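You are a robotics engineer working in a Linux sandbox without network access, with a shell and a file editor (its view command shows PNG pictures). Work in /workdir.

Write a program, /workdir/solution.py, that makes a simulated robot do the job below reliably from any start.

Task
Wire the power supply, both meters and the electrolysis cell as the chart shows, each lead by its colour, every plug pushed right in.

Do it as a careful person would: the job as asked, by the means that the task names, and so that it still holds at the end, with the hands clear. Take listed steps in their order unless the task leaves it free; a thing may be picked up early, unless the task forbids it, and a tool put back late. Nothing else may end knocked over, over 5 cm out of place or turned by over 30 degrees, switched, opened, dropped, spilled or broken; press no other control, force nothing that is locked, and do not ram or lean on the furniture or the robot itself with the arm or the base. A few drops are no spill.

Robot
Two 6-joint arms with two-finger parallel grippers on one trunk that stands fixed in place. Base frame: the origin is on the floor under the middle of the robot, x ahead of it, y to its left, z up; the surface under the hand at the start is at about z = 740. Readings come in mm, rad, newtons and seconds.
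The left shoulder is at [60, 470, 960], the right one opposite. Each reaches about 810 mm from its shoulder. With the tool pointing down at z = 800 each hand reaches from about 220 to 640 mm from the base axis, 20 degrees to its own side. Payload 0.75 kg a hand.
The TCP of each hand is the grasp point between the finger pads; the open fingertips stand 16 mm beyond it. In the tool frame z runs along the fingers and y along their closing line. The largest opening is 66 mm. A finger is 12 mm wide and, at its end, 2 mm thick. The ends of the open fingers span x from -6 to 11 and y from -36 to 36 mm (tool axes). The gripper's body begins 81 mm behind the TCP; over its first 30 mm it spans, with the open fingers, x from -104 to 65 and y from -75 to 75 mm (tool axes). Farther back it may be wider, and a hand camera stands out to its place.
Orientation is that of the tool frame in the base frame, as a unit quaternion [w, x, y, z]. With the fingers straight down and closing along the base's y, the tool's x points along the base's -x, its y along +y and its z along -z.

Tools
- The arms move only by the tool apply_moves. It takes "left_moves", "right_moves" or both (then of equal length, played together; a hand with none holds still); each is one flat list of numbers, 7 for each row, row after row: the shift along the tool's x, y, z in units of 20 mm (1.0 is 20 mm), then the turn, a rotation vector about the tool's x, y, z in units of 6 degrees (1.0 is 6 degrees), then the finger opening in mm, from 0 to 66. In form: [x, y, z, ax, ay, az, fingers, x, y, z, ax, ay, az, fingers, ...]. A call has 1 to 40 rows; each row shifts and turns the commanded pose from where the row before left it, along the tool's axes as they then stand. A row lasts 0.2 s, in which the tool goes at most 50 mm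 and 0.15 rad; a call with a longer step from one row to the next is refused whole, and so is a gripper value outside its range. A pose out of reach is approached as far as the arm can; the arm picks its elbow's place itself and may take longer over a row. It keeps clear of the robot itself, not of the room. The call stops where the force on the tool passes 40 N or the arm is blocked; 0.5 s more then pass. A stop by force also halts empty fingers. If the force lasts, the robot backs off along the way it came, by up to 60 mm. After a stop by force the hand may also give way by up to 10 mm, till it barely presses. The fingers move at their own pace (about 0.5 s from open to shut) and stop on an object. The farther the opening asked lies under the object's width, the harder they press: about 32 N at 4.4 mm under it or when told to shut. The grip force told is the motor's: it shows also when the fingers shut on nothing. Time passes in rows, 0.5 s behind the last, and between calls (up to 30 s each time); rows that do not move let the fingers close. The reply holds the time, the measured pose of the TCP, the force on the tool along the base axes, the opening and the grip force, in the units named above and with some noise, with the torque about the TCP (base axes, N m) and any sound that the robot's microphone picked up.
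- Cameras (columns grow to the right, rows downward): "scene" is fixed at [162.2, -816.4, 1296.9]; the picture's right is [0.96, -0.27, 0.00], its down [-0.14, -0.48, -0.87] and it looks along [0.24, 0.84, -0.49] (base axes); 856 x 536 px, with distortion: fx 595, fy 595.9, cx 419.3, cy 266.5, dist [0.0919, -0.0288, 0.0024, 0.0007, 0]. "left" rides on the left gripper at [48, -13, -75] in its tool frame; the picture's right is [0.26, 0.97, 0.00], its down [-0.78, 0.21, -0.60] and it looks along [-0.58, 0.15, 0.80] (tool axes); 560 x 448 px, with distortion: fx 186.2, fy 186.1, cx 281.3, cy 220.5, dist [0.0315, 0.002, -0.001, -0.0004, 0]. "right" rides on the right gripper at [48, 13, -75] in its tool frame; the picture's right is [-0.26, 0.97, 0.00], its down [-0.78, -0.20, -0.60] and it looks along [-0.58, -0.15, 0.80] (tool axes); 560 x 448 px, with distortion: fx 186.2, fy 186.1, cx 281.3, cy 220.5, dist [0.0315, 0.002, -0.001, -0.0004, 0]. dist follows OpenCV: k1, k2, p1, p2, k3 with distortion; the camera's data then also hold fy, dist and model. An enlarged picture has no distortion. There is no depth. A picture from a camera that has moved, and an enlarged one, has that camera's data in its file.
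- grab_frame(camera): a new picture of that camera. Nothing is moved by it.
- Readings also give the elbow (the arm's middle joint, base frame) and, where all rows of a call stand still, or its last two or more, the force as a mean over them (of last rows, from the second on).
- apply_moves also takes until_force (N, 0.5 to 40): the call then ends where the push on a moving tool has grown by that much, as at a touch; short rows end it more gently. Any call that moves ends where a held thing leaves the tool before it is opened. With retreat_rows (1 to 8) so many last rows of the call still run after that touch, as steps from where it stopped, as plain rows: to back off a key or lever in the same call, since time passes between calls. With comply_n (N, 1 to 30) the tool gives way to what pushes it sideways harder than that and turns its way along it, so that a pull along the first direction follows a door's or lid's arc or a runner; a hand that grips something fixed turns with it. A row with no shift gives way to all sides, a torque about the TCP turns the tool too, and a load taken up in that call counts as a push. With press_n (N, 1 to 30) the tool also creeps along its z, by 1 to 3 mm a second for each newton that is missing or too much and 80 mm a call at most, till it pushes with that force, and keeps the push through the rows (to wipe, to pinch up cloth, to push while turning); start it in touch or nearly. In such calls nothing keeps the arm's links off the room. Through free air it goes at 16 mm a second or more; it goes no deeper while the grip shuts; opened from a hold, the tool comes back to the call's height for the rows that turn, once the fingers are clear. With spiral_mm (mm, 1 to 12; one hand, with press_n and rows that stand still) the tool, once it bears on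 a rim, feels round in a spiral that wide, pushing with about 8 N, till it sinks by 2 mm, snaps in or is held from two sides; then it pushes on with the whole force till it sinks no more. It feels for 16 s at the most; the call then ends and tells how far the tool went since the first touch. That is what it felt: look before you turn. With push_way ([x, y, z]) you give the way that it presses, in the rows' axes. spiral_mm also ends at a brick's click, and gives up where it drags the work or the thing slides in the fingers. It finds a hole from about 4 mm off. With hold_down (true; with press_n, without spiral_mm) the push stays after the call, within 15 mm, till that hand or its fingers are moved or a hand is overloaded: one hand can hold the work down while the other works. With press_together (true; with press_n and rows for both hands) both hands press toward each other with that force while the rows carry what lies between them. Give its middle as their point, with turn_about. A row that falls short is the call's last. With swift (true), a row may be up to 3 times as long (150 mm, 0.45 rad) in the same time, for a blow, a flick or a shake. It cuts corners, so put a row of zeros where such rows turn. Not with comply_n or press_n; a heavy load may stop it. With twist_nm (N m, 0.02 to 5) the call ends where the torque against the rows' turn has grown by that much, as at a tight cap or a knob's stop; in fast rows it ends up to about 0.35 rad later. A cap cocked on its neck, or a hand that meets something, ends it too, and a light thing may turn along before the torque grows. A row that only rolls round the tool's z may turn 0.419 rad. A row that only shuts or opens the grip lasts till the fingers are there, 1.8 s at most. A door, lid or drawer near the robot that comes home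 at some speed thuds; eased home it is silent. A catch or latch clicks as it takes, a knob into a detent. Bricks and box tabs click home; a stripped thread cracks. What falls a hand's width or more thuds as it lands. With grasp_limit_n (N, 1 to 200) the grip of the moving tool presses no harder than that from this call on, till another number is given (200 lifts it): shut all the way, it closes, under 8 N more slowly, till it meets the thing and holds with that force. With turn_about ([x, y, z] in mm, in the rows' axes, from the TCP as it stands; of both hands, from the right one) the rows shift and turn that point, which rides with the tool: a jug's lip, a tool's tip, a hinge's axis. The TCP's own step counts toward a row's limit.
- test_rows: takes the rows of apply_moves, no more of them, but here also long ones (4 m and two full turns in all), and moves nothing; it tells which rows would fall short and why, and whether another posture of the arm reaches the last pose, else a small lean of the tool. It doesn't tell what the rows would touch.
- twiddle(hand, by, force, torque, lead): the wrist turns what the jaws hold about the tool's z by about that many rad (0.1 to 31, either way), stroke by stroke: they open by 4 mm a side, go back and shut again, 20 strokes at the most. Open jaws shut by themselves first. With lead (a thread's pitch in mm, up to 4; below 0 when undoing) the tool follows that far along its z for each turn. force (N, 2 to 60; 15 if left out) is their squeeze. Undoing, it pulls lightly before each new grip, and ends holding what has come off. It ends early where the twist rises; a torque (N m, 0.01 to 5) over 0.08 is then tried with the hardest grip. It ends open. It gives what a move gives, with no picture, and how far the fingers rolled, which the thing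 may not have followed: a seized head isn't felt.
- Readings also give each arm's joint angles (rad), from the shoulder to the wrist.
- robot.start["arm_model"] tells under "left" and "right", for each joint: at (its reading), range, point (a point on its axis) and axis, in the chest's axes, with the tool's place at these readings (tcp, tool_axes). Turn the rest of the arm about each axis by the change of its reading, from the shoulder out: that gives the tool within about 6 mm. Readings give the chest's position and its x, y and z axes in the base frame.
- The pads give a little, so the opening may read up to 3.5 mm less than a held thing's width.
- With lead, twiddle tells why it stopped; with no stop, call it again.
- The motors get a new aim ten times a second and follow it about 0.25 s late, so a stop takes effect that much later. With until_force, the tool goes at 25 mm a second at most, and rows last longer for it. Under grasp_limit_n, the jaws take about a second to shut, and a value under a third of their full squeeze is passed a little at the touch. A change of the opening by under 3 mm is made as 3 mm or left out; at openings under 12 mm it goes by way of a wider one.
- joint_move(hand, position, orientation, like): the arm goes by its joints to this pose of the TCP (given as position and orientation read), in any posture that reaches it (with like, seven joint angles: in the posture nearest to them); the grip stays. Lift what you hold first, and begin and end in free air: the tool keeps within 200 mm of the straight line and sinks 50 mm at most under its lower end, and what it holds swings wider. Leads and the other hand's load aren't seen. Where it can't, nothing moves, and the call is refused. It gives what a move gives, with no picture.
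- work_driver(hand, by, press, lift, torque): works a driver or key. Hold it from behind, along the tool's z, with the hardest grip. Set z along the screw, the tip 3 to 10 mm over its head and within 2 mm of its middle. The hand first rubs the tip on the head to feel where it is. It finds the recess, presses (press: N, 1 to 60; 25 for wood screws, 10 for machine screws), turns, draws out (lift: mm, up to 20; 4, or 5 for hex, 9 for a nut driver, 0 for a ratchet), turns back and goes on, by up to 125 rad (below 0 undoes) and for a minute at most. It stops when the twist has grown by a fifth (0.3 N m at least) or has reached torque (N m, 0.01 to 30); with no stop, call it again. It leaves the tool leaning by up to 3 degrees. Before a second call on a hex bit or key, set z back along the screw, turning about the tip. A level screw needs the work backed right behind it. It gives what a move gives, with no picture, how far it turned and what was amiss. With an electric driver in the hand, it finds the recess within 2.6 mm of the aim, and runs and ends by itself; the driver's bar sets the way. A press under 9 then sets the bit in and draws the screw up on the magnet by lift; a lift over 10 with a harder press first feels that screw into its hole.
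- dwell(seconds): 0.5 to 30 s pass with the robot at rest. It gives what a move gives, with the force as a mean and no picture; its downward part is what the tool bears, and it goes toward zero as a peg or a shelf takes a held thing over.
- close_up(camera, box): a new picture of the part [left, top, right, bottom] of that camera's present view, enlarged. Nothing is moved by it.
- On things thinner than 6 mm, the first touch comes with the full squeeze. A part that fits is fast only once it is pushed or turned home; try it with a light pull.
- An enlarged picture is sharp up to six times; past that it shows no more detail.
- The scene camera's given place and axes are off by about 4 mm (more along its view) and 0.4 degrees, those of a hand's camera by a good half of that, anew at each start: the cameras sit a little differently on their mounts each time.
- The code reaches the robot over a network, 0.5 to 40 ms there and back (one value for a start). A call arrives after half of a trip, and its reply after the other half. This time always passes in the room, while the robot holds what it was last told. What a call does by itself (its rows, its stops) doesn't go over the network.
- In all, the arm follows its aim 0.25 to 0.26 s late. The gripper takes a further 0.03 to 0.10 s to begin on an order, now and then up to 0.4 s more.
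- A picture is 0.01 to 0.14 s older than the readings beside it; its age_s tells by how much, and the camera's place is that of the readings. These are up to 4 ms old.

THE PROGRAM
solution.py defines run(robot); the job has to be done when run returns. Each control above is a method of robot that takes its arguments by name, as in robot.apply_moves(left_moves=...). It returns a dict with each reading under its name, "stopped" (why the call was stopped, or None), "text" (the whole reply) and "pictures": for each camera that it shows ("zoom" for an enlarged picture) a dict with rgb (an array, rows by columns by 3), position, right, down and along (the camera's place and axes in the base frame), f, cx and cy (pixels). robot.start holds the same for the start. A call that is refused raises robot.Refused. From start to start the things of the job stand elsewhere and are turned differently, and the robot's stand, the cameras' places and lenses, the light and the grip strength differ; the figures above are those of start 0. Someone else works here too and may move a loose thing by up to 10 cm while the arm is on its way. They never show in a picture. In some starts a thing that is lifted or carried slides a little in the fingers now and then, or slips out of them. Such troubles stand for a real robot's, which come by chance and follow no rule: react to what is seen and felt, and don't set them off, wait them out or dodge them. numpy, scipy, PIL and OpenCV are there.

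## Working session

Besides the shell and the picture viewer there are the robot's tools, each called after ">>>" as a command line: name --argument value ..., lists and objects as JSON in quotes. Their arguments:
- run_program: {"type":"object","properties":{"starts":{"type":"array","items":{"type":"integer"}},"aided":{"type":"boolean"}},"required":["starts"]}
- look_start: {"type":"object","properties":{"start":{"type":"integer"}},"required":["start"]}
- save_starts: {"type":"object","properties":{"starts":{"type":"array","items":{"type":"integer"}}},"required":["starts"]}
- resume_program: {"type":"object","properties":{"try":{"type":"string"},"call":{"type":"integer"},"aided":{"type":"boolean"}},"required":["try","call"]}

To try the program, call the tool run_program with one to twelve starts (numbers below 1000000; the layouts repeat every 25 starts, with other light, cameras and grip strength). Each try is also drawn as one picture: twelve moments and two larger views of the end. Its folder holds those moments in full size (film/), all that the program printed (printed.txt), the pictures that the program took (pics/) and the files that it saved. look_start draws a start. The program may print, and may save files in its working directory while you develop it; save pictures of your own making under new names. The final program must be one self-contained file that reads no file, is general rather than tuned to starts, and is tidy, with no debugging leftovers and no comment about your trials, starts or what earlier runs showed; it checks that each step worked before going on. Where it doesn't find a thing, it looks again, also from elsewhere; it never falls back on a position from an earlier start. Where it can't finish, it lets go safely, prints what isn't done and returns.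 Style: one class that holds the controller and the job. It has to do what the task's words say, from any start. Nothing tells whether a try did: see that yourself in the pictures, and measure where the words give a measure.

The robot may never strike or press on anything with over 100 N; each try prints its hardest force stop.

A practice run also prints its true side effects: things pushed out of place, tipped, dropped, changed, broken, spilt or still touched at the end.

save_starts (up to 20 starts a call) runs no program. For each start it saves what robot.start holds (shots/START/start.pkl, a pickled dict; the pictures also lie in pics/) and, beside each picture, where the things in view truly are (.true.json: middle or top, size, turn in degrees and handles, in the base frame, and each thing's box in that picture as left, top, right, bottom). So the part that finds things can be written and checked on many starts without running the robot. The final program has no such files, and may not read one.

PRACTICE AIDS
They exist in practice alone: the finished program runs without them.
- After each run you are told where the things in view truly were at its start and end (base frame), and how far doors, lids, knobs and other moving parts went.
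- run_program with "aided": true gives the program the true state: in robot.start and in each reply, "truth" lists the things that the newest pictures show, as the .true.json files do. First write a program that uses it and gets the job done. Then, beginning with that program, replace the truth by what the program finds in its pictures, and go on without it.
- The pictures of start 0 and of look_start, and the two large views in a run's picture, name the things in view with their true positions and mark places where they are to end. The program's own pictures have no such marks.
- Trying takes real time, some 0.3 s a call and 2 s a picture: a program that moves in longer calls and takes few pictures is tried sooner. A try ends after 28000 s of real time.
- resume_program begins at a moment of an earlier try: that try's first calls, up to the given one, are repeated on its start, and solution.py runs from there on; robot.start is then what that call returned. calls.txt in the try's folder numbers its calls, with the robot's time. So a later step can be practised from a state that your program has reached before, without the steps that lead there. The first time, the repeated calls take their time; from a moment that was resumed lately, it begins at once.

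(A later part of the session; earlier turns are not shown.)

View /workdir/v/m2.png

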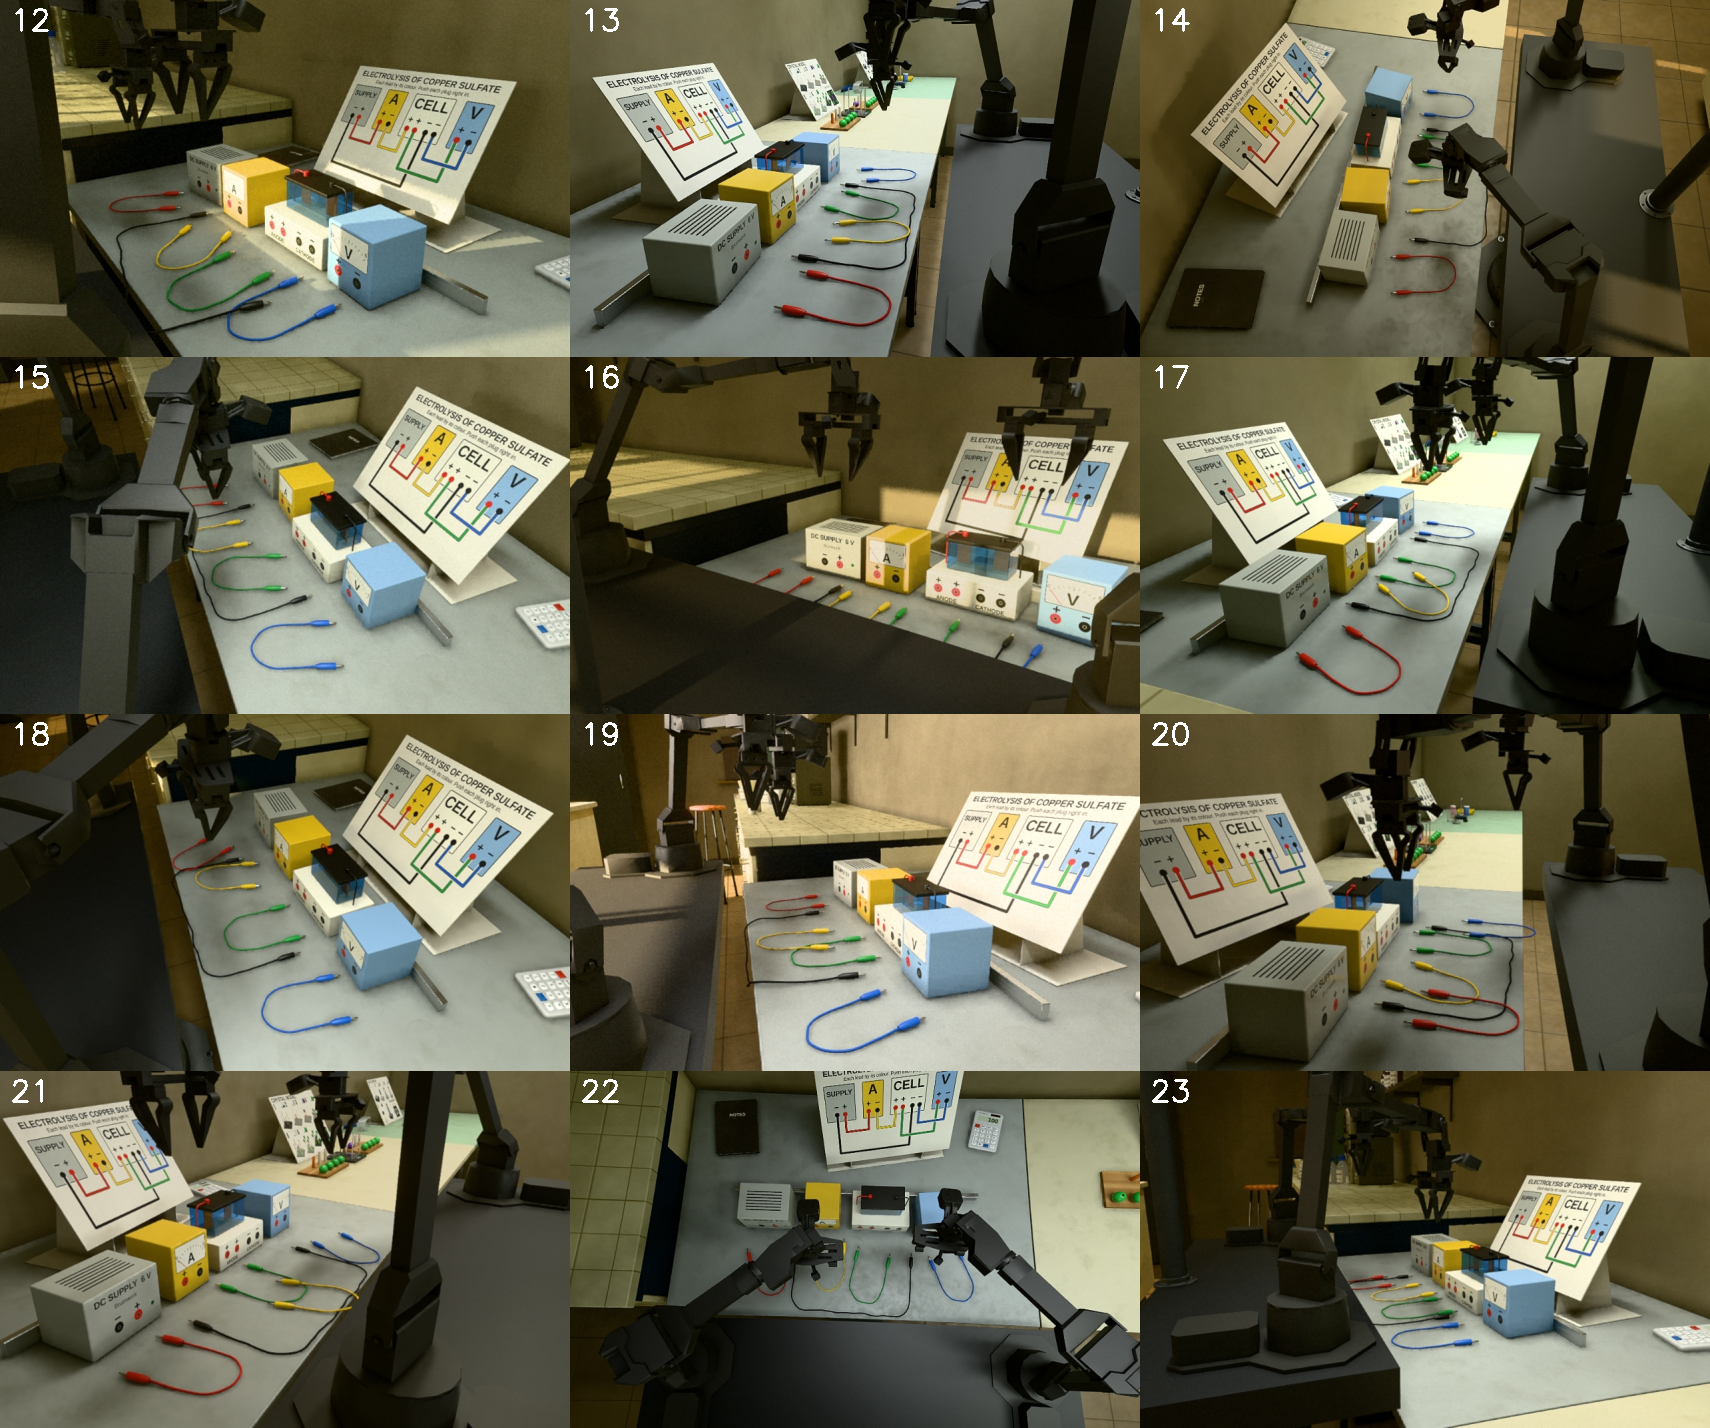

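```bash
mkdir -p /workdir/dev && cd /workdir && cat > dev/lib0.py <<'EOF'
import numpy as np, cv2, pickle, time, os, math
from scipy.spatial.transform import Rotation as Rot
np.set_printoptions(precision=2, suppress=True, linewidth=200)
def qR(q): return Rot.from_quat([q[1],q[2],q[3],q[0]]).as_matrix()
def rv(v): return Rot.from_rotvec(v).as_matrix()
def logR(R): return Rot.from_matrix(R).as_rotvec()
def ori(tilt,yaw):
    t=np.radians(tilt)
    R=np.array([[-np.cos(t),0,np.sin(t)],[0,1,0],[-np.sin(t),0,-np.cos(t)]])
    return rv([0,0,np.radians(yaw)])@R
class Dev:
    def __init__(s,robot):
        s.r=robot; s.last=robot.start; s.log=[]
        s.cmd={h:s.pose(h) for h in ('left','right')}
        s.g={h:66. for h in ('left','right')}
    def pose(s,h): return np.array(s.last[h+'_position'],float),qR(s.last[h+'_orientation'])
    def call(s,name,tag='',**k):
        t=time.time(); o=getattr(s.r,name)(**k)
        if 'left_position' in o: s.last=o
        s.log.append((name,tag,k,o)); s.dt=time.time()-t
        return o
    def rows(s,h,p,R,g=None,step=30,ang=0.12,n=1):
        p0,R0=s.cmd[h]; p=np.array(p,float); w=logR(R0.T@R)
        if g is not None: s.g[h]=g
        n=max(n,int(np.ceil(max(np.linalg.norm(p-p0)/step,np.linalg.norm(w)/ang))))
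        out=[]
        for i in range(n):
            Ri=R0@rv(w*i/n)
            out+=list(Ri.T@(p-p0)/n/20)+list(np.degrees(w/n)/6)+[s.g[h]]
        s.cmd[h]=(p,R)
        return [float(x) for x in out]
    def go(s,h,p,R=None,g=None,step=30,n=1,tag='',hold=0,**k):
        if R is None: R=s.cmd[h][1]
        r=s.rows(h,p,R,g,step,n=n)+[0,0,0,0,0,0,s.g[h]]*hold
        o=s.call('apply_moves',tag,**{h+'_moves':r},**k)
        pm,Rm=s.pose(h)
        print(f"{tag} t={o['clock']:.1f} {h} cmd",s.cmd[h][0],'err',pm-s.cmd[h][0],np.degrees(logR(Rm@R.T)),'F',np.array(o[h+'_ft_force']),'w',o[h+'_gripper_width'],o[h+'_finger_force'],o['stopped'],list(o.get('pictures',{})),f'{s.dt:.1f}s')
        return o
    def save(s,n='log.pkl'): pickle.dump(s.log,open(n,'wb'))
EOF
cat > dev/e1.py <<'EOF'
def run(robot):
    d=Dev(robot)
    print(os.getcwd(), os.listdir('.'), os.path.exists('/workdir/dev'), cv2.__version__, np.__version__)
    print([t['name'] for t in robot.start['truth']] if isinstance(robot.start['truth'],list) else robot.start['truth'].keys())
    o=d.go('left',[350,200,950],ori(20,0),tag='a'); print(o['text']); print(o.keys())
    o=d.go('right',[350,-200,950],ori(20,0),tag='a')
    o=d.call('grab_frame',camera='left'); print(o['text'],o.keys(),d.dt)
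    o=d.call('grab_frame',camera='right')
    o=d.call('grab_frame',camera='scene')
    for h,ys in (('left',(250,80)),('right',(-100,-290))):
        for y in ys:
            d.go(h,[440,y,830],ori(30,0),tag='b')
            d.call('grab_frame',camera=h)
            d.go(h,[470,y,790],ori(30,0),tag='c')
            d.call('grab_frame',camera=h)
            o=d.call('close_up',camera=h,box=[180,120,380,280]); print(o['text'],d.dt,{k:(v.shape if k=='rgb' else v) for k,v in o['pictures']['zoom'].items()})
            d.go(h,[440,y,830],ori(30,0),tag='d')
        if h=='left': d.go(h,[350,250,950],ori(20,0),tag='a')
    h='right'
    for ax in range(3):
        for sg in (1,-1):
            for i in range(6):
                p=d.cmd[h][0].copy(); p[ax]+=sg*1.0
                d.go(h,p,tag=f'step{ax}{sg}')
    d.save()
EOF
cat dev/lib0.py dev/e1.py > solution.py
```

```text
(no output)
```

>>> run_program --starts '[0]' --aided true

```text
start 0: the program ran to its end; ended at 46 s after 66 calls; force stops 0; side effects: none; picture: runs/003_start0/film.png
truly, at the start (base frame, mm): red lead middle [359.0, 265.0, 743.0]; red plug middle [449.0, 325.0, 746.0], turned -84.0 degrees; red plug middle [460.0, 226.0, 746.0], turned -84.0 degrees; yellow lead middle [334.0, 39.0, 743.0]; yellow plug middle [429.0, 93.0, 746.0], turned -88.0 degrees; yellow plug middle [432.0, -7.0, 746.0], turned -88.0 degrees; black lead middle [311.0, -18.0, 742.0]; black plug middle [460.0, 176.0, 746.0], turned -90.0 degrees; black plug middle [458.0, -214.0, 746.0], turned -90.0 degrees; green lead middle [351.0, -84.0, 743.0]; green plug middle [458.0, -44.0, 746.0], turned -99.0 degrees; green plug middle [442.0, -153.0, 746.0], turned -99.0 degrees; blue lead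 middle [380.0, -316.0, 743.0]; blue plug middle [487.0, -295.0, 746.0], turned -106.0 degrees; blue plug middle [459.0, -391.0, 746.0], turned -106.0 degrees; ammeter middle [592.0, 77.0, 801.0], turned -94.0 degrees
truly, at the end (base frame, mm): red lead middle [359.0, 265.0, 743.0]; red plug middle [460.0, 226.0, 746.0], turned -84.0 degrees; yellow lead middle [334.0, 39.0, 743.0]; yellow plug middle [429.0, 93.0, 746.0], turned -88.0 degrees; yellow plug middle [432.0, -7.0, 746.0], turned -88.0 degrees; black lead middle [311.0, -18.0, 742.0]; black plug middle [460.0, 176.0, 746.0], turned -90.0 degrees; black plug middle [458.0, -214.0, 746.0], turned -90.0 degrees; green lead middle [351.0, -84.0, 743.0]; green plug middle [458.0, -44.0, 746.0], turned -99.0 degrees; green plug middle [442.0, -153.0, 746.0], turned -99.0 degrees; blue lead middle [380.0, -316.0, 743.0]; blue plug middle [487.0, -295.0, 746.0], turned -106.0 degrees; blue plug middle [459.0, -391.0, 746.0], turned -106.0 degrees; voltmeter middle [593.0, -299.0, 801.0], turned -90.0 degrees; electrolysis cell middle [591.0, -101.0, 814.0], turned -87.0 degrees
.5  0.1 -1.8] [ 0.14  0.57 -0.08] F [-2.2 -2.6  0.4] w 65.9 0.1 None [] 0.2s
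step11 t=33.3 right cmd [ 440. -284.  830.] err [-2.  -0.6 -1.9] [ 0.17  0.68 -0.19] F [-1.  -2.1 -1. ] w 65.9 0.0 None [] 0.2s
step1-1 t=34.0 right cmd [ 440. -285.  830.] err [-2.2  1.2 -1.9] [ 0.14  0.68 -0.08] F [-1.5 -1.1  1.2] w 65.9 0.1 None [] 0.2s
step1-1 t=34.7 right cmd [ 440. -286.  830.] err [-1.6  1.4 -1.5] [ 0.14  0.68 -0.08] F [ 0.4  1.4 -0.4] w 65.9 0.1 None [] 0.2s
step1-1 t=35.5 right cmd [ 440. -287.  830.] err [-1.5  2.4 -1.4] [ 0.14  0.57 -0.08] F [-0.8 -0.9 -0.7] w 65.9 0.1 None [] 0.2s
step1-1 t=36.2 right cmd [ 440. -288.  830.] err [-0.9  2.  -1.3] [ 0.03  0.57 -0.11] F [ 0.8  0.8 -0.6] w 65.9 0.1 None [] 0.2s
step1-1 t=36.9 right cmd [ 440. -289.  830.] err [-0.8  3.1 -1.3] [ 0.14  0.57 -0.08] F [ 2.6  2.5 -0.7] w 65.9 0.1 None [] 0.2s
step1-1 t=37.7 right cmd [ 440. -290.  830.] err [-0.3  2.5 -1.5] [ 0.17  0.57 -0.19] F [ 3.1  2.  -1.7] w 65.9 0.1 None [] 0.6s
step21 t=38.4 right cmd [ 440. -290.  831.] err [-0.4  2.2 -2.6] [ 0.14  0.57 -0.08] F [ 2.1  1.6 -1.7] w 65.9 0.0 None [] 0.2s
step21 t=39.1 right cmd [ 440. -290.  832.] err [-0.5  2.2 -3.9] [-0.03  0.82  0.11] F [ 3.4  3.  -3. ] w 65.9 0.1 None [] 0.2s
step21 t=39.8 right cmd [ 440. -290.  833.] err [-0.7  2.  -4.8] [0.   0.93 0.  ] F [ 2.2  2.2 -4.1] w 65.9 0.1 None [] 0.2s
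step21 t=40.5 right cmd [ 440. -290.  834.] err [-1.   2.1 -5.6] [-0.03  1.04  0.11] F [ 2.6  1.  -3.1] w 65.9 0.1 None [] 0.2s
step21 t=41.3 right cmd [ 440. -290.  835.] err [-1.5  1.7 -6. ] [0.   1.04 0.  ] F [ 2.7  1.2 -3.6] w 65.9 0.0 None [] 0.2s
step21 t=42.0 right cmd [ 440. -290.  836.] err [-1.4  2.  -5.4] [-0.03  1.04  0.11] F [ 1.8  0.6 -2.7] w 65.9 0.1 None [] 0.2s
step2-1 t=42.7 right cmd [ 440. -290.  835.] err [-1.1  1.8 -4.1] [ 0.06  0.93 -0.22] F [ 2.2  2.1 -2.3] w 65.9 0.2 None [] 0.6s
step2-1 t=43.4 right cmd [ 440. -290.  834.] err [-1.   1.8 -3. ] [ 0.06  0.93 -0.22] F [ 2.5  1.5 -2.5] w 65.9 0.0 None [] 0.2s
step2-1 t=44.1 right cmd [ 440. -290.  833.] err [-0.4  1.6 -1.8] [ 0.03  0.68 -0.11] F [1.6 0.3 0.1] w 65.9 0.1 None [] 0.2s
step2-1 t=44.8 right cmd [ 440. -290.  832.] err [-0.1  1.5 -0.6] [ 0.06  0.57 -0.22] F [ 1.7  0.7 -0.2] w 65.9 0.0 None [] 0.2s
step2-1 t=45.5 right cmd [ 440. -290.  831.] err [0.3 1.9 0.9] [ 0.2   0.34 -0.3 ] F [0.6 0.1 0.8] w 65.9 0.0 None [] 0.2s
step2-1 t=46.3 right cmd [ 440. -290.  830.] err [1.2 2.4 2.3] [ 0.42  0.09 -0.24] F [0.7 1.2 1.2] w 65.9 0.1 None [] 0.2s
```

```bash
cd /workdir; ls runs/003_start0 runs/003_start0/*/ | head -70; head -c 9000 runs/003_start0/printed.txt
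```

```text
runs/003_start0:
calls.txt
film
film.png
log.pkl
pics
printed.txt
solution.py

runs/003_start0/film/:
00_0s.png
01_3s.png
02_9s.png
03_9s.png
04_15s.png
05_20s.png
06_25s.png
07_31s.png
08_37s.png
09_37s.png
10_42s.png
11_46s.png

runs/003_start0/pics/:
000_left.json
000_left.png
000_right.json
000_right.png
000_scene.json
000_scene.png
003_left.json
003_left.png
004_right.json
004_right.png
005_scene.json
005_scene.png
007_left.json
007_left.png
009_left.json
009_left.png
010_zoom.json
010_zoom.png
014_left.json
014_left.png
016_left.json
016_left.png
017_zoom.json
017_zoom.png
022_right.json
022_right.png
024_right.json
024_right.png
025_zoom.json
025_zoom.png
028_right.json
028_right.png
030_right.json
030_right.png
031_zoom.json
031_zoom.png
/workdir/runs/003_start0 ['.link', 'solution.py', 'printed.txt', 'pics'] True 4.12.0 2.3.5
['red lead', 'red plug', 'red plug', 'yellow lead', 'yellow plug', 'yellow plug', 'black lead', 'black plug', 'black plug', 'green lead', 'green plug', 'green plug', 'blue lead', 'blue plug', 'blue plug', 'ammeter']
a t=1.6 left cmd [350. 200. 950.] err [-1.1 -2.6 -2.8] [ 0.36  0.77 -0.05] F [ 3.5 -5.1 -0.5] w 65.9 0.1 None [] 0.4s
clock: 1.6
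left_position: [348.9, 197.4, 947.2]
left_orientation: [0.167, 0.001, 0.986, 0.003]
left_ft_force: [3.5, -5.1, -0.5]
left_wrist_torque: [0.08, 0.13, 0.03]
left_gripper_width: 65.9
left_finger_force: 0.1
left_joint angles: [0.887, 0.063, 0.0, 1.92, -0.318, 0.972, 1.038]
left_elbow: [109.1, 408.8, 1255.9]
right_position: [315.2, -159.2, 1062.3]
right_orientation: [-0.004, -0.001, 1.0, -0.006]
right_ft_force: [0.7, 1.3, 1.0]
right_wrist_torque: [0.05, 0.06, -0.01]
right_gripper_width: 65.9
right_finger_force: 0.0
right_joint angles: [0.883, 0.157, 0.0, 1.365, 0.0, 1.637, 0.88]
right_elbow: [126.9, -388.1, 1247.1]
left joints allow a turn about the tool's z of: [4.014, -1.92]
chest position: [-0.0, 0.2, 960.0]
chest axes: [[1.0, 0.0, 0.0], [0.0, 1.0, 0.0], [0.0, 0.0, 1.0]]
dict_keys(['stopped', 'text', 'clock', 'left_position', 'left_orientation', 'left_ft_force', 'left_wrist_torque', 'left_gripper_width', 'left_finger_force', 'left_joint angles', 'left_elbow', 'right_position', 'right_orientation', 'right_ft_force', 'right_wrist_torque', 'right_gripper_width', 'right_finger_force', 'right_joint angles', 'right_elbow', "left joints allow a turn about the tool's z of", 'chest position', 'chest axes', 'truth', 'pictures'])
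a t=3.1 right cmd [ 350. -200.  950.] err [0.6 2.8 0.2] [-0.43  0.66 -0.19] F [2.5 4.  0.1] w 65.9 0.0 None [] 0.3s
taken dict_keys(['stopped', 'text', 'taken', 'truth', 'pictures']) 1.2884423732757568
b t=5.1 left cmd [440. 250. 830.] err [ 1.1 -2.4  6.9] [-0.56 -0.27  0.32] F [ 0.8 -0.4  3.3] w 65.9 0.0 None [] 0.4s
c t=6.0 left cmd [470. 250. 790.] err [-2.7 -1.   2.7] [-0.2   0.34  0.3 ] F [-3.6  1.4  2.7] w 65.9 0.0 None [] 0.3s
2.80 times; it has an f, cx and cy of its own 0.49033641815185547 {'position': array([389.1, 235.5, 834.6]), 'right': array([-0.23,  0.96, -0.13]), 'down': array([0.38, 0.21, 0.9 ]), 'along': array([ 0.9 ,  0.16, -0.41]), 'f': 522.1, 'cx': 283.2, 'cy': 278.9, 'age_s': 0.034, 'rgb': (445, 560, 3)}
d t=7.0 left cmd [440. 250. 830.] err [ 0.3 -2.4 -4.8] [-0.14  0.45  0.08] F [ 4.4 -2.2 -3.5] w 65.9 0.1 None [] 0.3s
b t=8.7 left cmd [440.  80. 830.] err [-0.4  0.3  2.8] [-0.28 -0.02  0.16] F [-3.   4.2  0.9] w 65.9 0.0 None [] 0.4s
c t=9.6 left cmd [470.  80. 790.] err [-1.5  2.   3.6] [-0.04  0.45  0.58] F [-4.6  3.6  1. ] w 65.9 0.0 None [] 0.2s
2.80 times; it has an f, cx and cy of its own 0.5354228019714355 {'position': array([390.4,  67.8, 835.3]), 'right': array([-0.23,  0.96, -0.13]), 'down': array([0.38, 0.21, 0.9 ]), 'along': array([ 0.9 ,  0.16, -0.41]), 'f': 522.1, 'cx': 283.2, 'cy': 278.9, 'age_s': 0.047, 'rgb': (445, 560, 3)}
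d t=10.6 left cmd [440.  80. 830.] err [ 0.   0.7 -8.2] [ 0.72  0.45 -0.04] F [ 3.2 -5.7 -2.8] w 65.9 0.0 None [] 0.2s
a t=12.8 left cmd [350. 250. 950.] err [-0.6 -1.2 -2.4] [-0.13  0.08  0.09] F [ 3.4 -3.9 -1.1] w 65.9 0.1 None [] 0.4s
b t=14.7 right cmd [ 440. -100.  830.] err [-1.1 -2.1  2. ] [-0.27  0.57 -0.31] F [-3.4 -4.1  0.5] w 65.9 0.1 None [] 0.4s
c t=15.7 right cmd [ 470. -100.  790.] err [-2.1 -1.   2. ] [-0.16  0.57 -0.28] F [-3.  -4.3  1.4] w 65.9 0.1 None [] 0.2s
2.80 times; it has an f, cx and cy of its own 0.4523582458496094 {'position': array([388.8, -86.9, 833.8]), 'right': array([0.23, 0.97, 0.12]), 'down': array([ 0.38, -0.2 ,  0.9 ]), 'along': array([ 0.9 , -0.16, -0.41]), 'f': 522.1, 'cx': 283.2, 'cy': 278.9, 'age_s': 0.022, 'rgb': (445, 560, 3)}
d t=16.6 right cmd [ 440. -100.  830.] err [-1.1  2.5 -8.6] [-0.64  0.57  0.18] F [ 3.8  5.7 -3.4] w 65.9 0.0 None [] 0.2s
b t=18.5 right cmd [ 440. -290.  830.] err [-2.1 -1.  -4.5] [-0.02  0.93 -0.36] F [ 4.8  2.2 -2.8] w 65.9 0.0 None [] 0.4s
c t=19.5 right cmd [ 470. -290.  790.] err [-5.2 -1.3 -0.4] [ 0.14  0.45 -0.08] F [-3.1 -1.3  2.6] w 65.9 0.1 None [] 0.2s
2.80 times; it has an f, cx and cy of its own 0.443040132522583 {'position': array([ 385.9, -277.7,  831.3]), 'right': array([0.22, 0.97, 0.13]), 'down': array([ 0.38, -0.21,  0.9 ]), 'along': array([ 0.9 , -0.15, -0.41]), 'f': 522.1, 'cx': 283.2, 'cy': 278.9, 'age_s': 0.047, 'rgb': (445, 560, 3)}
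d t=20.4 right cmd [ 440. -290.  830.] err [-1.   0.2 -5.1] [0.22 0.57 0.06] F [ 2.6  2.1 -3.7] w 65.9 0.0 None [] 0.2s
step01 t=21.1 right cmd [ 441. -290.  830.] err [-3.3 -0.3 -5.5] [0.11 0.82 0.03] F [ 2.1  1.3 -3.2] w 65.9 0.1 None [] 0.5s
step01 t=21.9 right cmd [ 442. -290.  830.] err [-4.6 -0.3 -5.6] [0.11 0.93 0.03] F [-0.4 -0.4 -2. ] w 65.9 0.0 None [] 0.2s
step01 t=22.6 right cmd [ 443. -290.  830.] err [-3.9  0.5 -3.8] [0.08 0.93 0.14] F [-1.2 -0.7 -2.6] w 65.9 0.1 None [] 0.2s
step01 t=23.3 right cmd [ 444. -290.  830.] err [-4.2  0.8 -3.2] [0.19 0.82 0.17] F [-1.8 -0.6 -0.9] w 65.9 0.0 None [] 0.2s
step01 t=24.0 right cmd [ 445. -290.  830.] err [-3.2  1.8 -1.4] [0.3  0.57 0.2 ] F [-3.5 -0.9 -0.3] w 65.9 0.1 None [] 0.2s
step01 t=24.7 right cmd [ 446. -290.  830.] err [-3.6  1.  -1.6] [0.19 0.57 0.17] F [-3.  -1.8  0.3] w 65.9 0.1 None [] 0.2s
step0-1 t=25.4 right cmd [ 445. -290.  830.] err [-2.4  1.1 -1.5] [0.3  0.57 0.2 ] F [-1.1 -1.3  0.5] w 65.9 0.1 None [] 0.2s
step0-1 t=26.1 right cmd [ 444. -290.  830.] err [-1.3  1.1 -1.4] [ 0.36  0.57 -0.02] F [ 0.2 -0.1 -0.7] w 65.9 0.1 None [] 0.6s
step0-1 t=26.9 right cmd [ 443. -290.  830.] err [-0.1  1.1 -1.3] [ 0.39  0.45 -0.13] F [ 1.5  1.1 -1.6] w 65.9 0.0 None [] 0.2s
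step0-1 t=27.6 right cmd [ 442. -290.  830.] err [ 0.7  1.5 -1.2] [ 0.39  0.45 -0.13] F [ 2.9  0.6 -1.7] w 65.9 0.1 None [] 0.2s
step0-1 t=28.3 right cmd [ 441. -290.  830.] err [ 1.   2.  -1.1] [ 0.39  0.45 -0.13] F [ 2.8  0.8 -1.9] w 65.9 0.0 None [] 0.2s
step0-1 t=29.0 right cmd [ 440. -290.  830.] err [ 1.   1.7 -1.9] [ 0.28  0.57 -0.16] F [ 2.9  1.8 -2. ] w 65.9 0.0 None [] 0.2s
step11 t=29.7 right cmd [ 440. -289.  830.] err [ 0.9  1.  -1.8] [ 0.31  0.45 -0.27] F [ 2.8  0.6 -0.8] w 65.9 0.1 None [] 0.2s
step11 t=30.4 right cmd [ 440. -288.  830.] err [ 0.1  1.1 -1.8] [ 0.28  0.45 -0.16] F [ 0.6  0.1 -1.5] w 65.9 0.0 None [] 0.2s
step11 t=31.2 right cmd [ 440. -287.  830.] err [-0.8  1.8 -1.9] [ 0.25  0.57 -0.05] F [ 0.8 -0.9 -0.9] w 65.9 0.0 None [] 0.2s
step11 t=31.9 right cmd [ 440. -286.  830.] err [-1.   0.8 -1.9] [ 0.14  0.57 -0.08] F [-1.  -2.  -1.3] w 65.9 0.0 None [] 0.5s
step11 t=32.6 right cmd [ 440. -285.  830.] err [-1.5  0.1 -1.8] [ 0.14  0.57 -0.08] F [-2.2 -2.6  0.4] w 65.9 0.1 None [] 0.2s
step11 t=33.3 right cmd [ 440. -284.  830.] err [-2.  -0.6 -1.9] [ 0.17  0.68 -0.19] F [-1.  -2.1 -1. ] w 65.9 0.0 None [] 0.2s
step1-1 t=34.0 right cmd [ 440. -285.  830.] err [-2.2  1.2 -1.9] [ 0.14  0.68 -0.08] F [-1.5 -1.1  1.2] w 65.9 0.1 None [] 0.2s
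step1-1 t=34.7 right cmd [ 440. -286.  830.] err [-1.6  1.4 -1.5] [ 0.14  0.68 -0.08] F [ 0.4  1.4 -0.4] w 65.9 0.1 None [] 0.2s
step1-1 t=35.5 right cmd [ 440. -287.  830.] err [-1.5  2.4 -1.4] [ 0.14  0.57 -0.08] F [-0.8 -0.9 -0.7] w 65.9 0.1 None [] 0.2s
step1-1 t=36.2 right cmd [ 440. -288.  830.] err [-0.9  2.  -1.3] [ 0.03  0.57 -0.11] F [ 0.8  0.8 -0.6] w 65.9 0.1 None [] 0.2s
step1-1 t=36.9 right cmd [ 440. -289.  830.] err [-0.8  3.1 -1.3] [ 0.14  0.57 -0.08] F [ 2.6  2.5 -0.7] w 65.9 0.1 None [] 0.2s
step1-1 t=37.7 right cmd [ 440. -290.  830.] err [-0.3  2.5 -1.5] [ 0.17  0.57 -0.19] F [ 3.1  2.  -1.7] w 65.9 0.1 None [] 0.6s
step21 t=38.4 right cmd [ 440. -290.  831.] err [-0.4  2.2 -2.6] [ 0.14  0.57 -0.08] F [ 2.1  1.6 -1.7] w 65.9 0.0 None [] 0.2s
step21 t=39.1 right cmd [ 440. -290.  832.] err [-0.5  2.2 -3.9] [-0.03  0.82  0.11] F [ 3.4  3.  -3. ] w 65.9 0.1 None [] 0.2s
step21 t=39.8 right cmd [ 440. -290.  833.] err [-0.7  2.  -4.8] [0.   0.93 0.  ] F [ 2.2  2.2 -4.1] w 65.9 0.1 None [] 0.2s
step21 t=40.5 right cmd [ 440. -290.  834.] err [-1.   2.1 -5.6] [-0.03  1.04  0.11] F [ 2.6  1.  -3.1] w 65.9 0.1 None [] 0.2s
step21 t=41.3 right cmd [ 440. -290.  835.] err [-1.5  1.7 -6. ] [0.   1.04 0.  ] F [ 2.7  1.2 -3.6] w 65.9 0.0 None [] 0.2s
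step21 t=42.0 right cmd [ 440. -290.  836.] err [-1.4  2.  -5.4] [-0.03  1.04  0.11] F [ 1.8  0.6 -2.7] w 65.9 0.1 None [] 0.2s
step2-1 t=42.7 right cmd [ 440. -290.  835.] err [-1.1  1.8 -4.1] [ 0.06  0.93 -0.22] F [ 2.2  2.1 -2.3] w 65.9 0.2 None [] 0.6s
step2-1 t=43.4 right cmd [ 440. -290.  834.] err [-1.   1.8 -3. ] [ 0.06  0.93 -0.22] F [ 2.5  1.5 -2.5] w 65.9 0.0 None [] 0.2s
step2-1 t=44.1 right cmd [ 440. -290.  833.] err [-0.4  1.6 -1.8] [ 0.03  0.68 -0.11] F [1.6 0.3 0.1] w 65.9 0.1 None [] 0.2s
step2-1 t=44.8 right cmd [ 440. -290.  832.] err [-0.1  1.5 -0.6] [ 0.06  0.57 -0.22] F [ 1.7  0.7 -0.2] w 65.9 0.0 None [] 0.2s
step2-1 t=45.5 right cmd [ 440. -
```

```bash
cd /workdir; cat > dev/mont.py <<'EOF'
import sys,cv2,numpy as np
def mont(files,out,cols=3,size=(560,448),label=True):
    ims=[]
    for f in files:
        im=cv2.imread(f) if isinstance(f,str) else f
        sc=min(size[0]/im.shape[1],size[1]/im.shape[0])
        r=cv2.resize(im,None,fx=sc,fy=sc,interpolation=cv2.INTER_AREA if sc<1 else cv2.INTER_CUBIC)[:size[1],:size[0]]
        im=np.zeros((size[1],size[0],3),np.uint8); im[:r.shape[0],:r.shape[1]]=r
        if label and isinstance(f,str): cv2.putText(im,f.split('/')[-1][:-4],(4,14),0,0.5,(255,0,255),1)
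        ims.append(im)
    while len(ims)%cols: ims.append(np.zeros_like(ims[0]))
    cv2.imwrite(out,np.vstack([np.hstack(ims[i:i+cols]) for i in range(0,len(ims),cols)]))
if __name__=='__main__':
    w=int(sys.argv[2]); mont(sys.argv[3:],'/workdir/v/m.png',int(sys.argv[1]),(w,w*4//5))
EOF
cd runs/003_start0/pics; python3 /workdir/dev/mont.py 3 560 003_left.png 007_left.png 009_left.png 010_zoom.png 022_right.png 025_zoom.png
```

```text
(no output)
```

View /workdir/v/m.png

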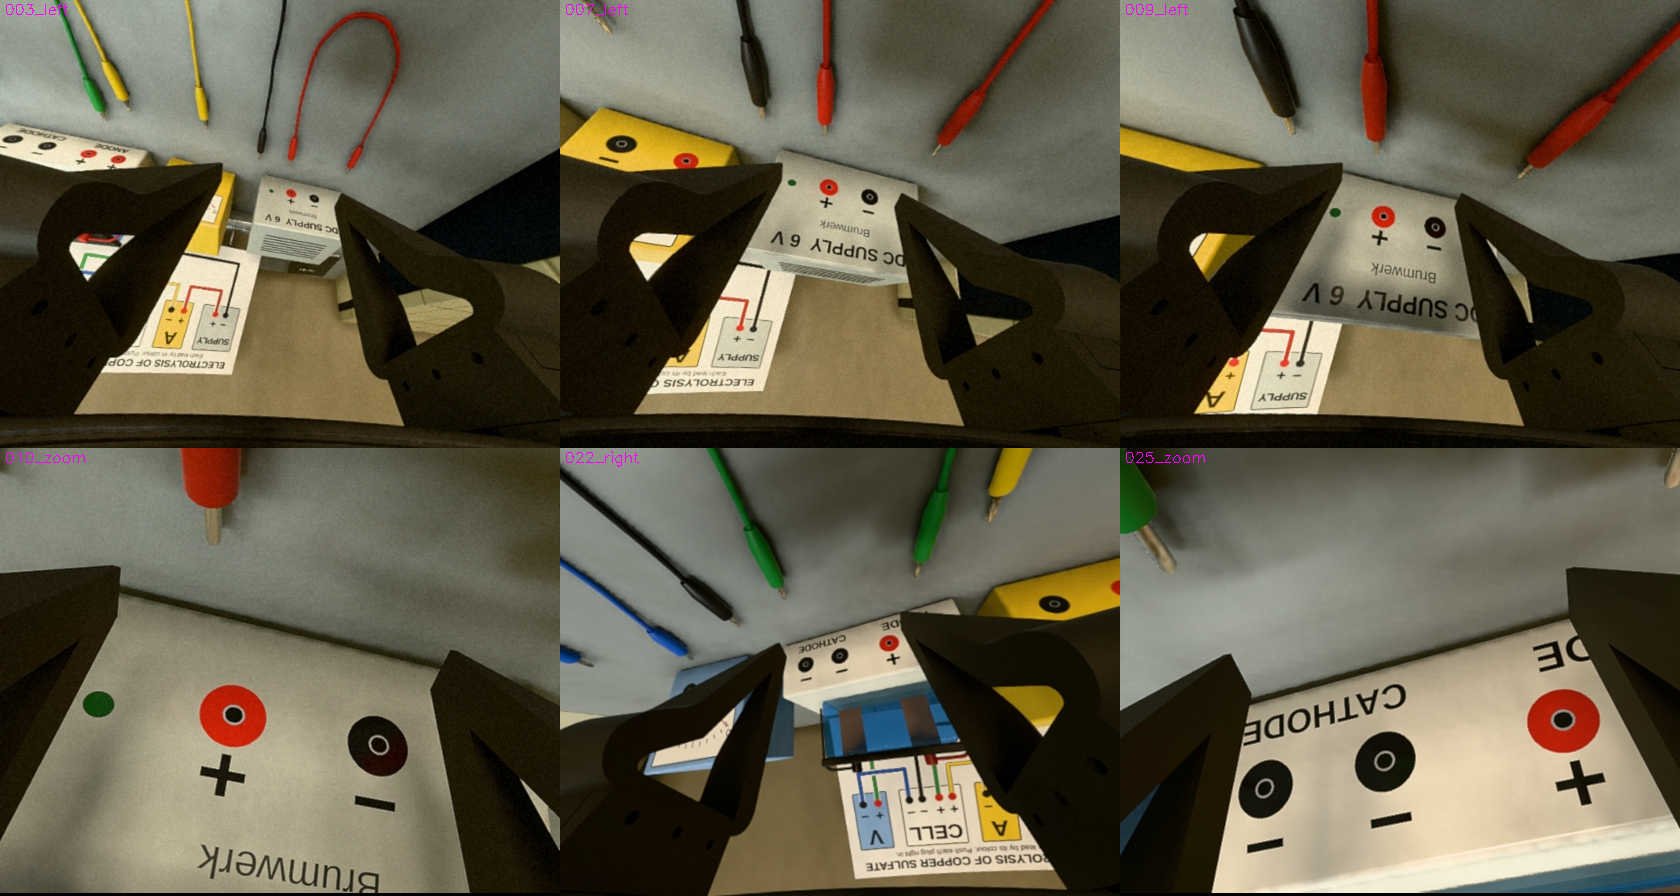

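```bash
cd /workdir; cat > dev/truth.py <<'EOF'
import numpy as np, pickle, json, itertools
from scipy.optimize import least_squares
from scipy.spatial.transform import Rotation as Rot
np.set_printoptions(precision=2, suppress=True, linewidth=200)
def camR(p):
    R=np.array([p['right'],p['down'],p['along']],float).T
    u,_,vt=np.linalg.svd(R); return u@vt
def proj(p,R,c,X):
    q=(np.asarray(X,float)-c)@R; x=q[...,0]/q[...,2]; y=q[...,1]/q[...,2]
    if 'dist' in p:
        k1,k2,p1,p2,k3=p['dist']; r2=x*x+y*y; f=1+k1*r2+k2*r2*r2
        x,y=x*f+2*p1*x*y+p2*(r2+2*x*x), y*f+p1*(r2+2*y*y)+2*p2*x*y
    return np.stack([p['f']*x+p['cx'],p.get('fy',p['f'])*y+p['cy']],-1)
def corners(t):
    s=np.array(t['size'])/2; a=np.radians(t['yaw'])
    C=np.array(list(itertools.product((-1,1),repeat=3)))*s
    if t['tilt']==90:
        a+=np.pi/2; C=C[:,[2,0,1]]
    return C@Rot.from_rotvec([0,0,a]).as_matrix().T+t['centre']
def fitcam(p,things):
    R0=camR(p); c0=np.array(p['position'],float)
    h,w=p['rgb'].shape[:2]
    T=[t for t in things if 'box' in t and 'size' in t and t['tilt'] in(0,90) and min(t['box'])>0 and t['box'][2]<w and t['box'][3]<h]
    def res(x):
        R=Rot.from_rotvec(np.radians(x[3:])).as_matrix()@R0; r=[]
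        for t in T:
            u=proj(p,R,c0+x[:3],corners(t)); r+=list(np.r_[u.min(0),u.max(0)]-t['box'])
        return np.r_[r,x[:3]*0.02]
    s=least_squares(res,np.zeros(6),loss='soft_l1')
    return s.x,np.sqrt(np.mean(s.fun**2)),len(T)
if __name__=='__main__':
    for s in range(8):
        d=pickle.load(open(f'shots/{s}/start.pkl','rb'))
        for c in ('scene','left','right'):
            print(s,c,*fitcam(d['pictures'][c],json.load(open(f'shots/{s}/pics/000_{c}.true.json'))['things']))
    for n,tag,k,o in pickle.load(open('runs/003_start0/log.pkl','rb')):
        for c,p in o['pictures'].items():
            if c!='zoom': print(c,p['position'],*fitcam(p,o['truth']))
EOF
python3 dev/truth.py
```

```text
0 scene [-12.61  -5.81  20.65  -0.64  -0.58  -0.3 ] 1.6713551808795168 11
0 left [10.05 -1.88 13.35  0.78  1.4  -0.73] 2.966430895204141 10
0 right [-27.06   0.28  -0.5    0.4   -1.52   0.17] 13.354797844048719 8
1 scene [-26.05  10.24  -3.25   0.43  -1.69   0.42] 2.397525681596418 10
1 left [21.35 -3.81 19.17 -0.52  2.37 -1.48] 3.429352743006531 8
1 right [-6.26  6.36  0.63 -4.47 -4.61  0.68] 12.36470420467306 8
2 scene [-93.01  46.68   0.48  -2.7   -4.42  -1.36] 4.626239419718117 11
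2 left [40.9   0.65 15.    1.64  6.58 -1.3 ] 2.158253547746739 9
2 right [-17.17   2.16  -7.67  -2.2   -4.6    0.11] 10.959150685791498 8
3 scene [-27.11   2.64   2.01  -0.15  -2.05   0.16] 2.0823531282493875 11
3 left [19.06  5.86  8.88  4.89  1.53 -4.81] 3.32129341492008 9
3 right [-11.65   3.     8.37  -1.58   0.65  -1.96] 13.927546609699574 8
4 scene [-41.01 -34.88  23.64  -0.99  -0.94  -0.91] 2.708733364148073 11
4 left [-79.18  -5.01 -37.61   1.4  -17.    -0.68] 8.53745748792978 10
4 right [-60.66  -4.49 -15.82   2.51  -8.19  -1.62] 6.384470287405114 9
5 scene [-41.33 -18.32  25.51  -0.56  -2.38  -1.32] 2.897523787298094 11
5 left [-118.2   -13.    -46.98    1.52  -20.99    0.13] 9.411415330752115 9
5 right [-41.78  16.2   -3.56  -2.69  -6.51  -2.75] 4.879923600648551 9
6 scene [-15.2   -9.63   8.61   0.74  -0.09   0.33] 2.7300280937127 9
6 left [20.38 -5.6  12.21 -0.02  2.25  2.16] 3.844746688512728 9
6 right [-36.99   0.35   2.6    1.18  -4.52   2.24] 14.342201867120034 8
7 scene [-52.41   7.27  15.    -1.14  -3.5   -0.89] 2.995828419928342 11
7 left [ 12.66 -12.66  11.04   3.24  -1.22   1.35] 2.1295046702964555 8
7 right [ 9.58 -2.97 15.34  2.02  2.36 -1.51] 7.129974135009489 9
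left [ 279.5  184.5 1001.9] [0. 0. 0. 0. 0. 0.] 0.0 0
right [ 279.9 -183.5 1004.7] [0. 0. 0. 0. 0. 0.] 0.0 0
scene [ 162.2 -816.4 1296.9] [0. 0. 0. 0. 0. 0.] 0.0 0
left [362.5 234.5 878.5] [0. 0. 0. 0. 0. 0.] 0.0 0
left [389.1 235.5 834.7] [0. 0. 0. 0. 0. 0.] 0.0 0
left [360.9  67.2 874.2] [0. 0. 0. 0. 0. 0.] 0.0 0
left [390.3  68.  835.5] [0. 0. 0. 0. 0. 0.] 0.0 0
right [359.8 -88.4 873.7] [0. 0. 0. 0. 0. 0.] 0.0 0
right [388.7 -87.  833.9] [0. 0. 0. 0. 0. 0.] 0.0 0
right [ 359.  -277.1  867.6] [0. 0. 0. 0. 0. 0.] 0.0 0
right [ 385.8 -277.7  831.3] [0. 0. 0. 0. 0. 0.] 0.0 0
```

```bash
cd /workdir; cat > dev/e2.py <<'EOF'
def run(robot):
    d=Dev(robot)
    T=robot.start['truth']
    P=[t for t in T if t['name'].endswith('plug')]
    box=[t for t in T if 'size' in t and not t['name'].endswith('plug')][0]
    off={'power supply':-175,'ammeter':0,'electrolysis cell':178,'voltmeter':375}[box['name']]
    ya=box['centre'][1]+off; xf=box['centre'][0]-58
    print(box,ya,xf)
    rng=np.random.default_rng(1)
    d.go('left',[300,330,980],ori(20,0)); d.go('right',[300,-330,980],ori(20,0))
    for h,sg in (('left',1),('right',-1)):
        yc=ya-100
        for i,y in enumerate(np.linspace(280,-60,12)):
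            tilt=rng.uniform(35,55); yaw=rng.uniform(-25,25)
            d.go(h,[xf-rng.uniform(130,220),yc+sg*y,rng.uniform(840,930)],ori(tilt,yaw),tag='v',hold=1)
            d.call('grab_frame',camera=h)
            for b in ([0,0,280,224],[280,0,560,224]): d.call('close_up',camera=h,box=b)
        d.go(h,[300,sg*330,980],ori(20,0))
    d.call('grab_frame',camera='scene')
    d.save()
EOF
cat dev/lib0.py dev/e2.py > solution.py; head -12 runs/003_start0/calls.txt | cut -c1-150; python3 -c "
import pickle
L=pickle.load(open('runs/003_start0/log.pkl','rb'))
print(L[2][3]['truth'][:3])"
```

```text
1 1.6 s apply_moves
2 3.1 s apply_moves
3 3.1 s grab_frame
4 3.2 s grab_frame
5 3.2 s grab_frame
6 5.1 s apply_moves
7 5.1 s grab_frame
8 6.0 s apply_moves
9 6.0 s grab_frame
10 6.0 s close_up
11 7.0 s apply_moves
12 8.7 s apply_moves
[{'name': 'red lead', 'centre': [359.0, 265.0, 743.0], 'corners': [[435.0, 223.0, 746.0], [424.0, 322.0, 746.0], [317.0, 295.0, 742.0], [321.0, 228.0, 742.0]], 'top_z': 746.0}, {'name': 'red plug', 'centre': [449.0, 325.0, 746.0], 'size': [12.0, 12.0, 54.0], 'yaw': -84.0, 'tilt': 90, 'foot_top_z': [740.0, 752.0]}, {'name': 'red plug', 'centre': [460.0, 226.0, 746.0], 'size': [12.0, 12.0, 54.0], 'yaw': -84.0, 'tilt': 90, 'foot_top_z': [740.0, 752.0]}]
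```

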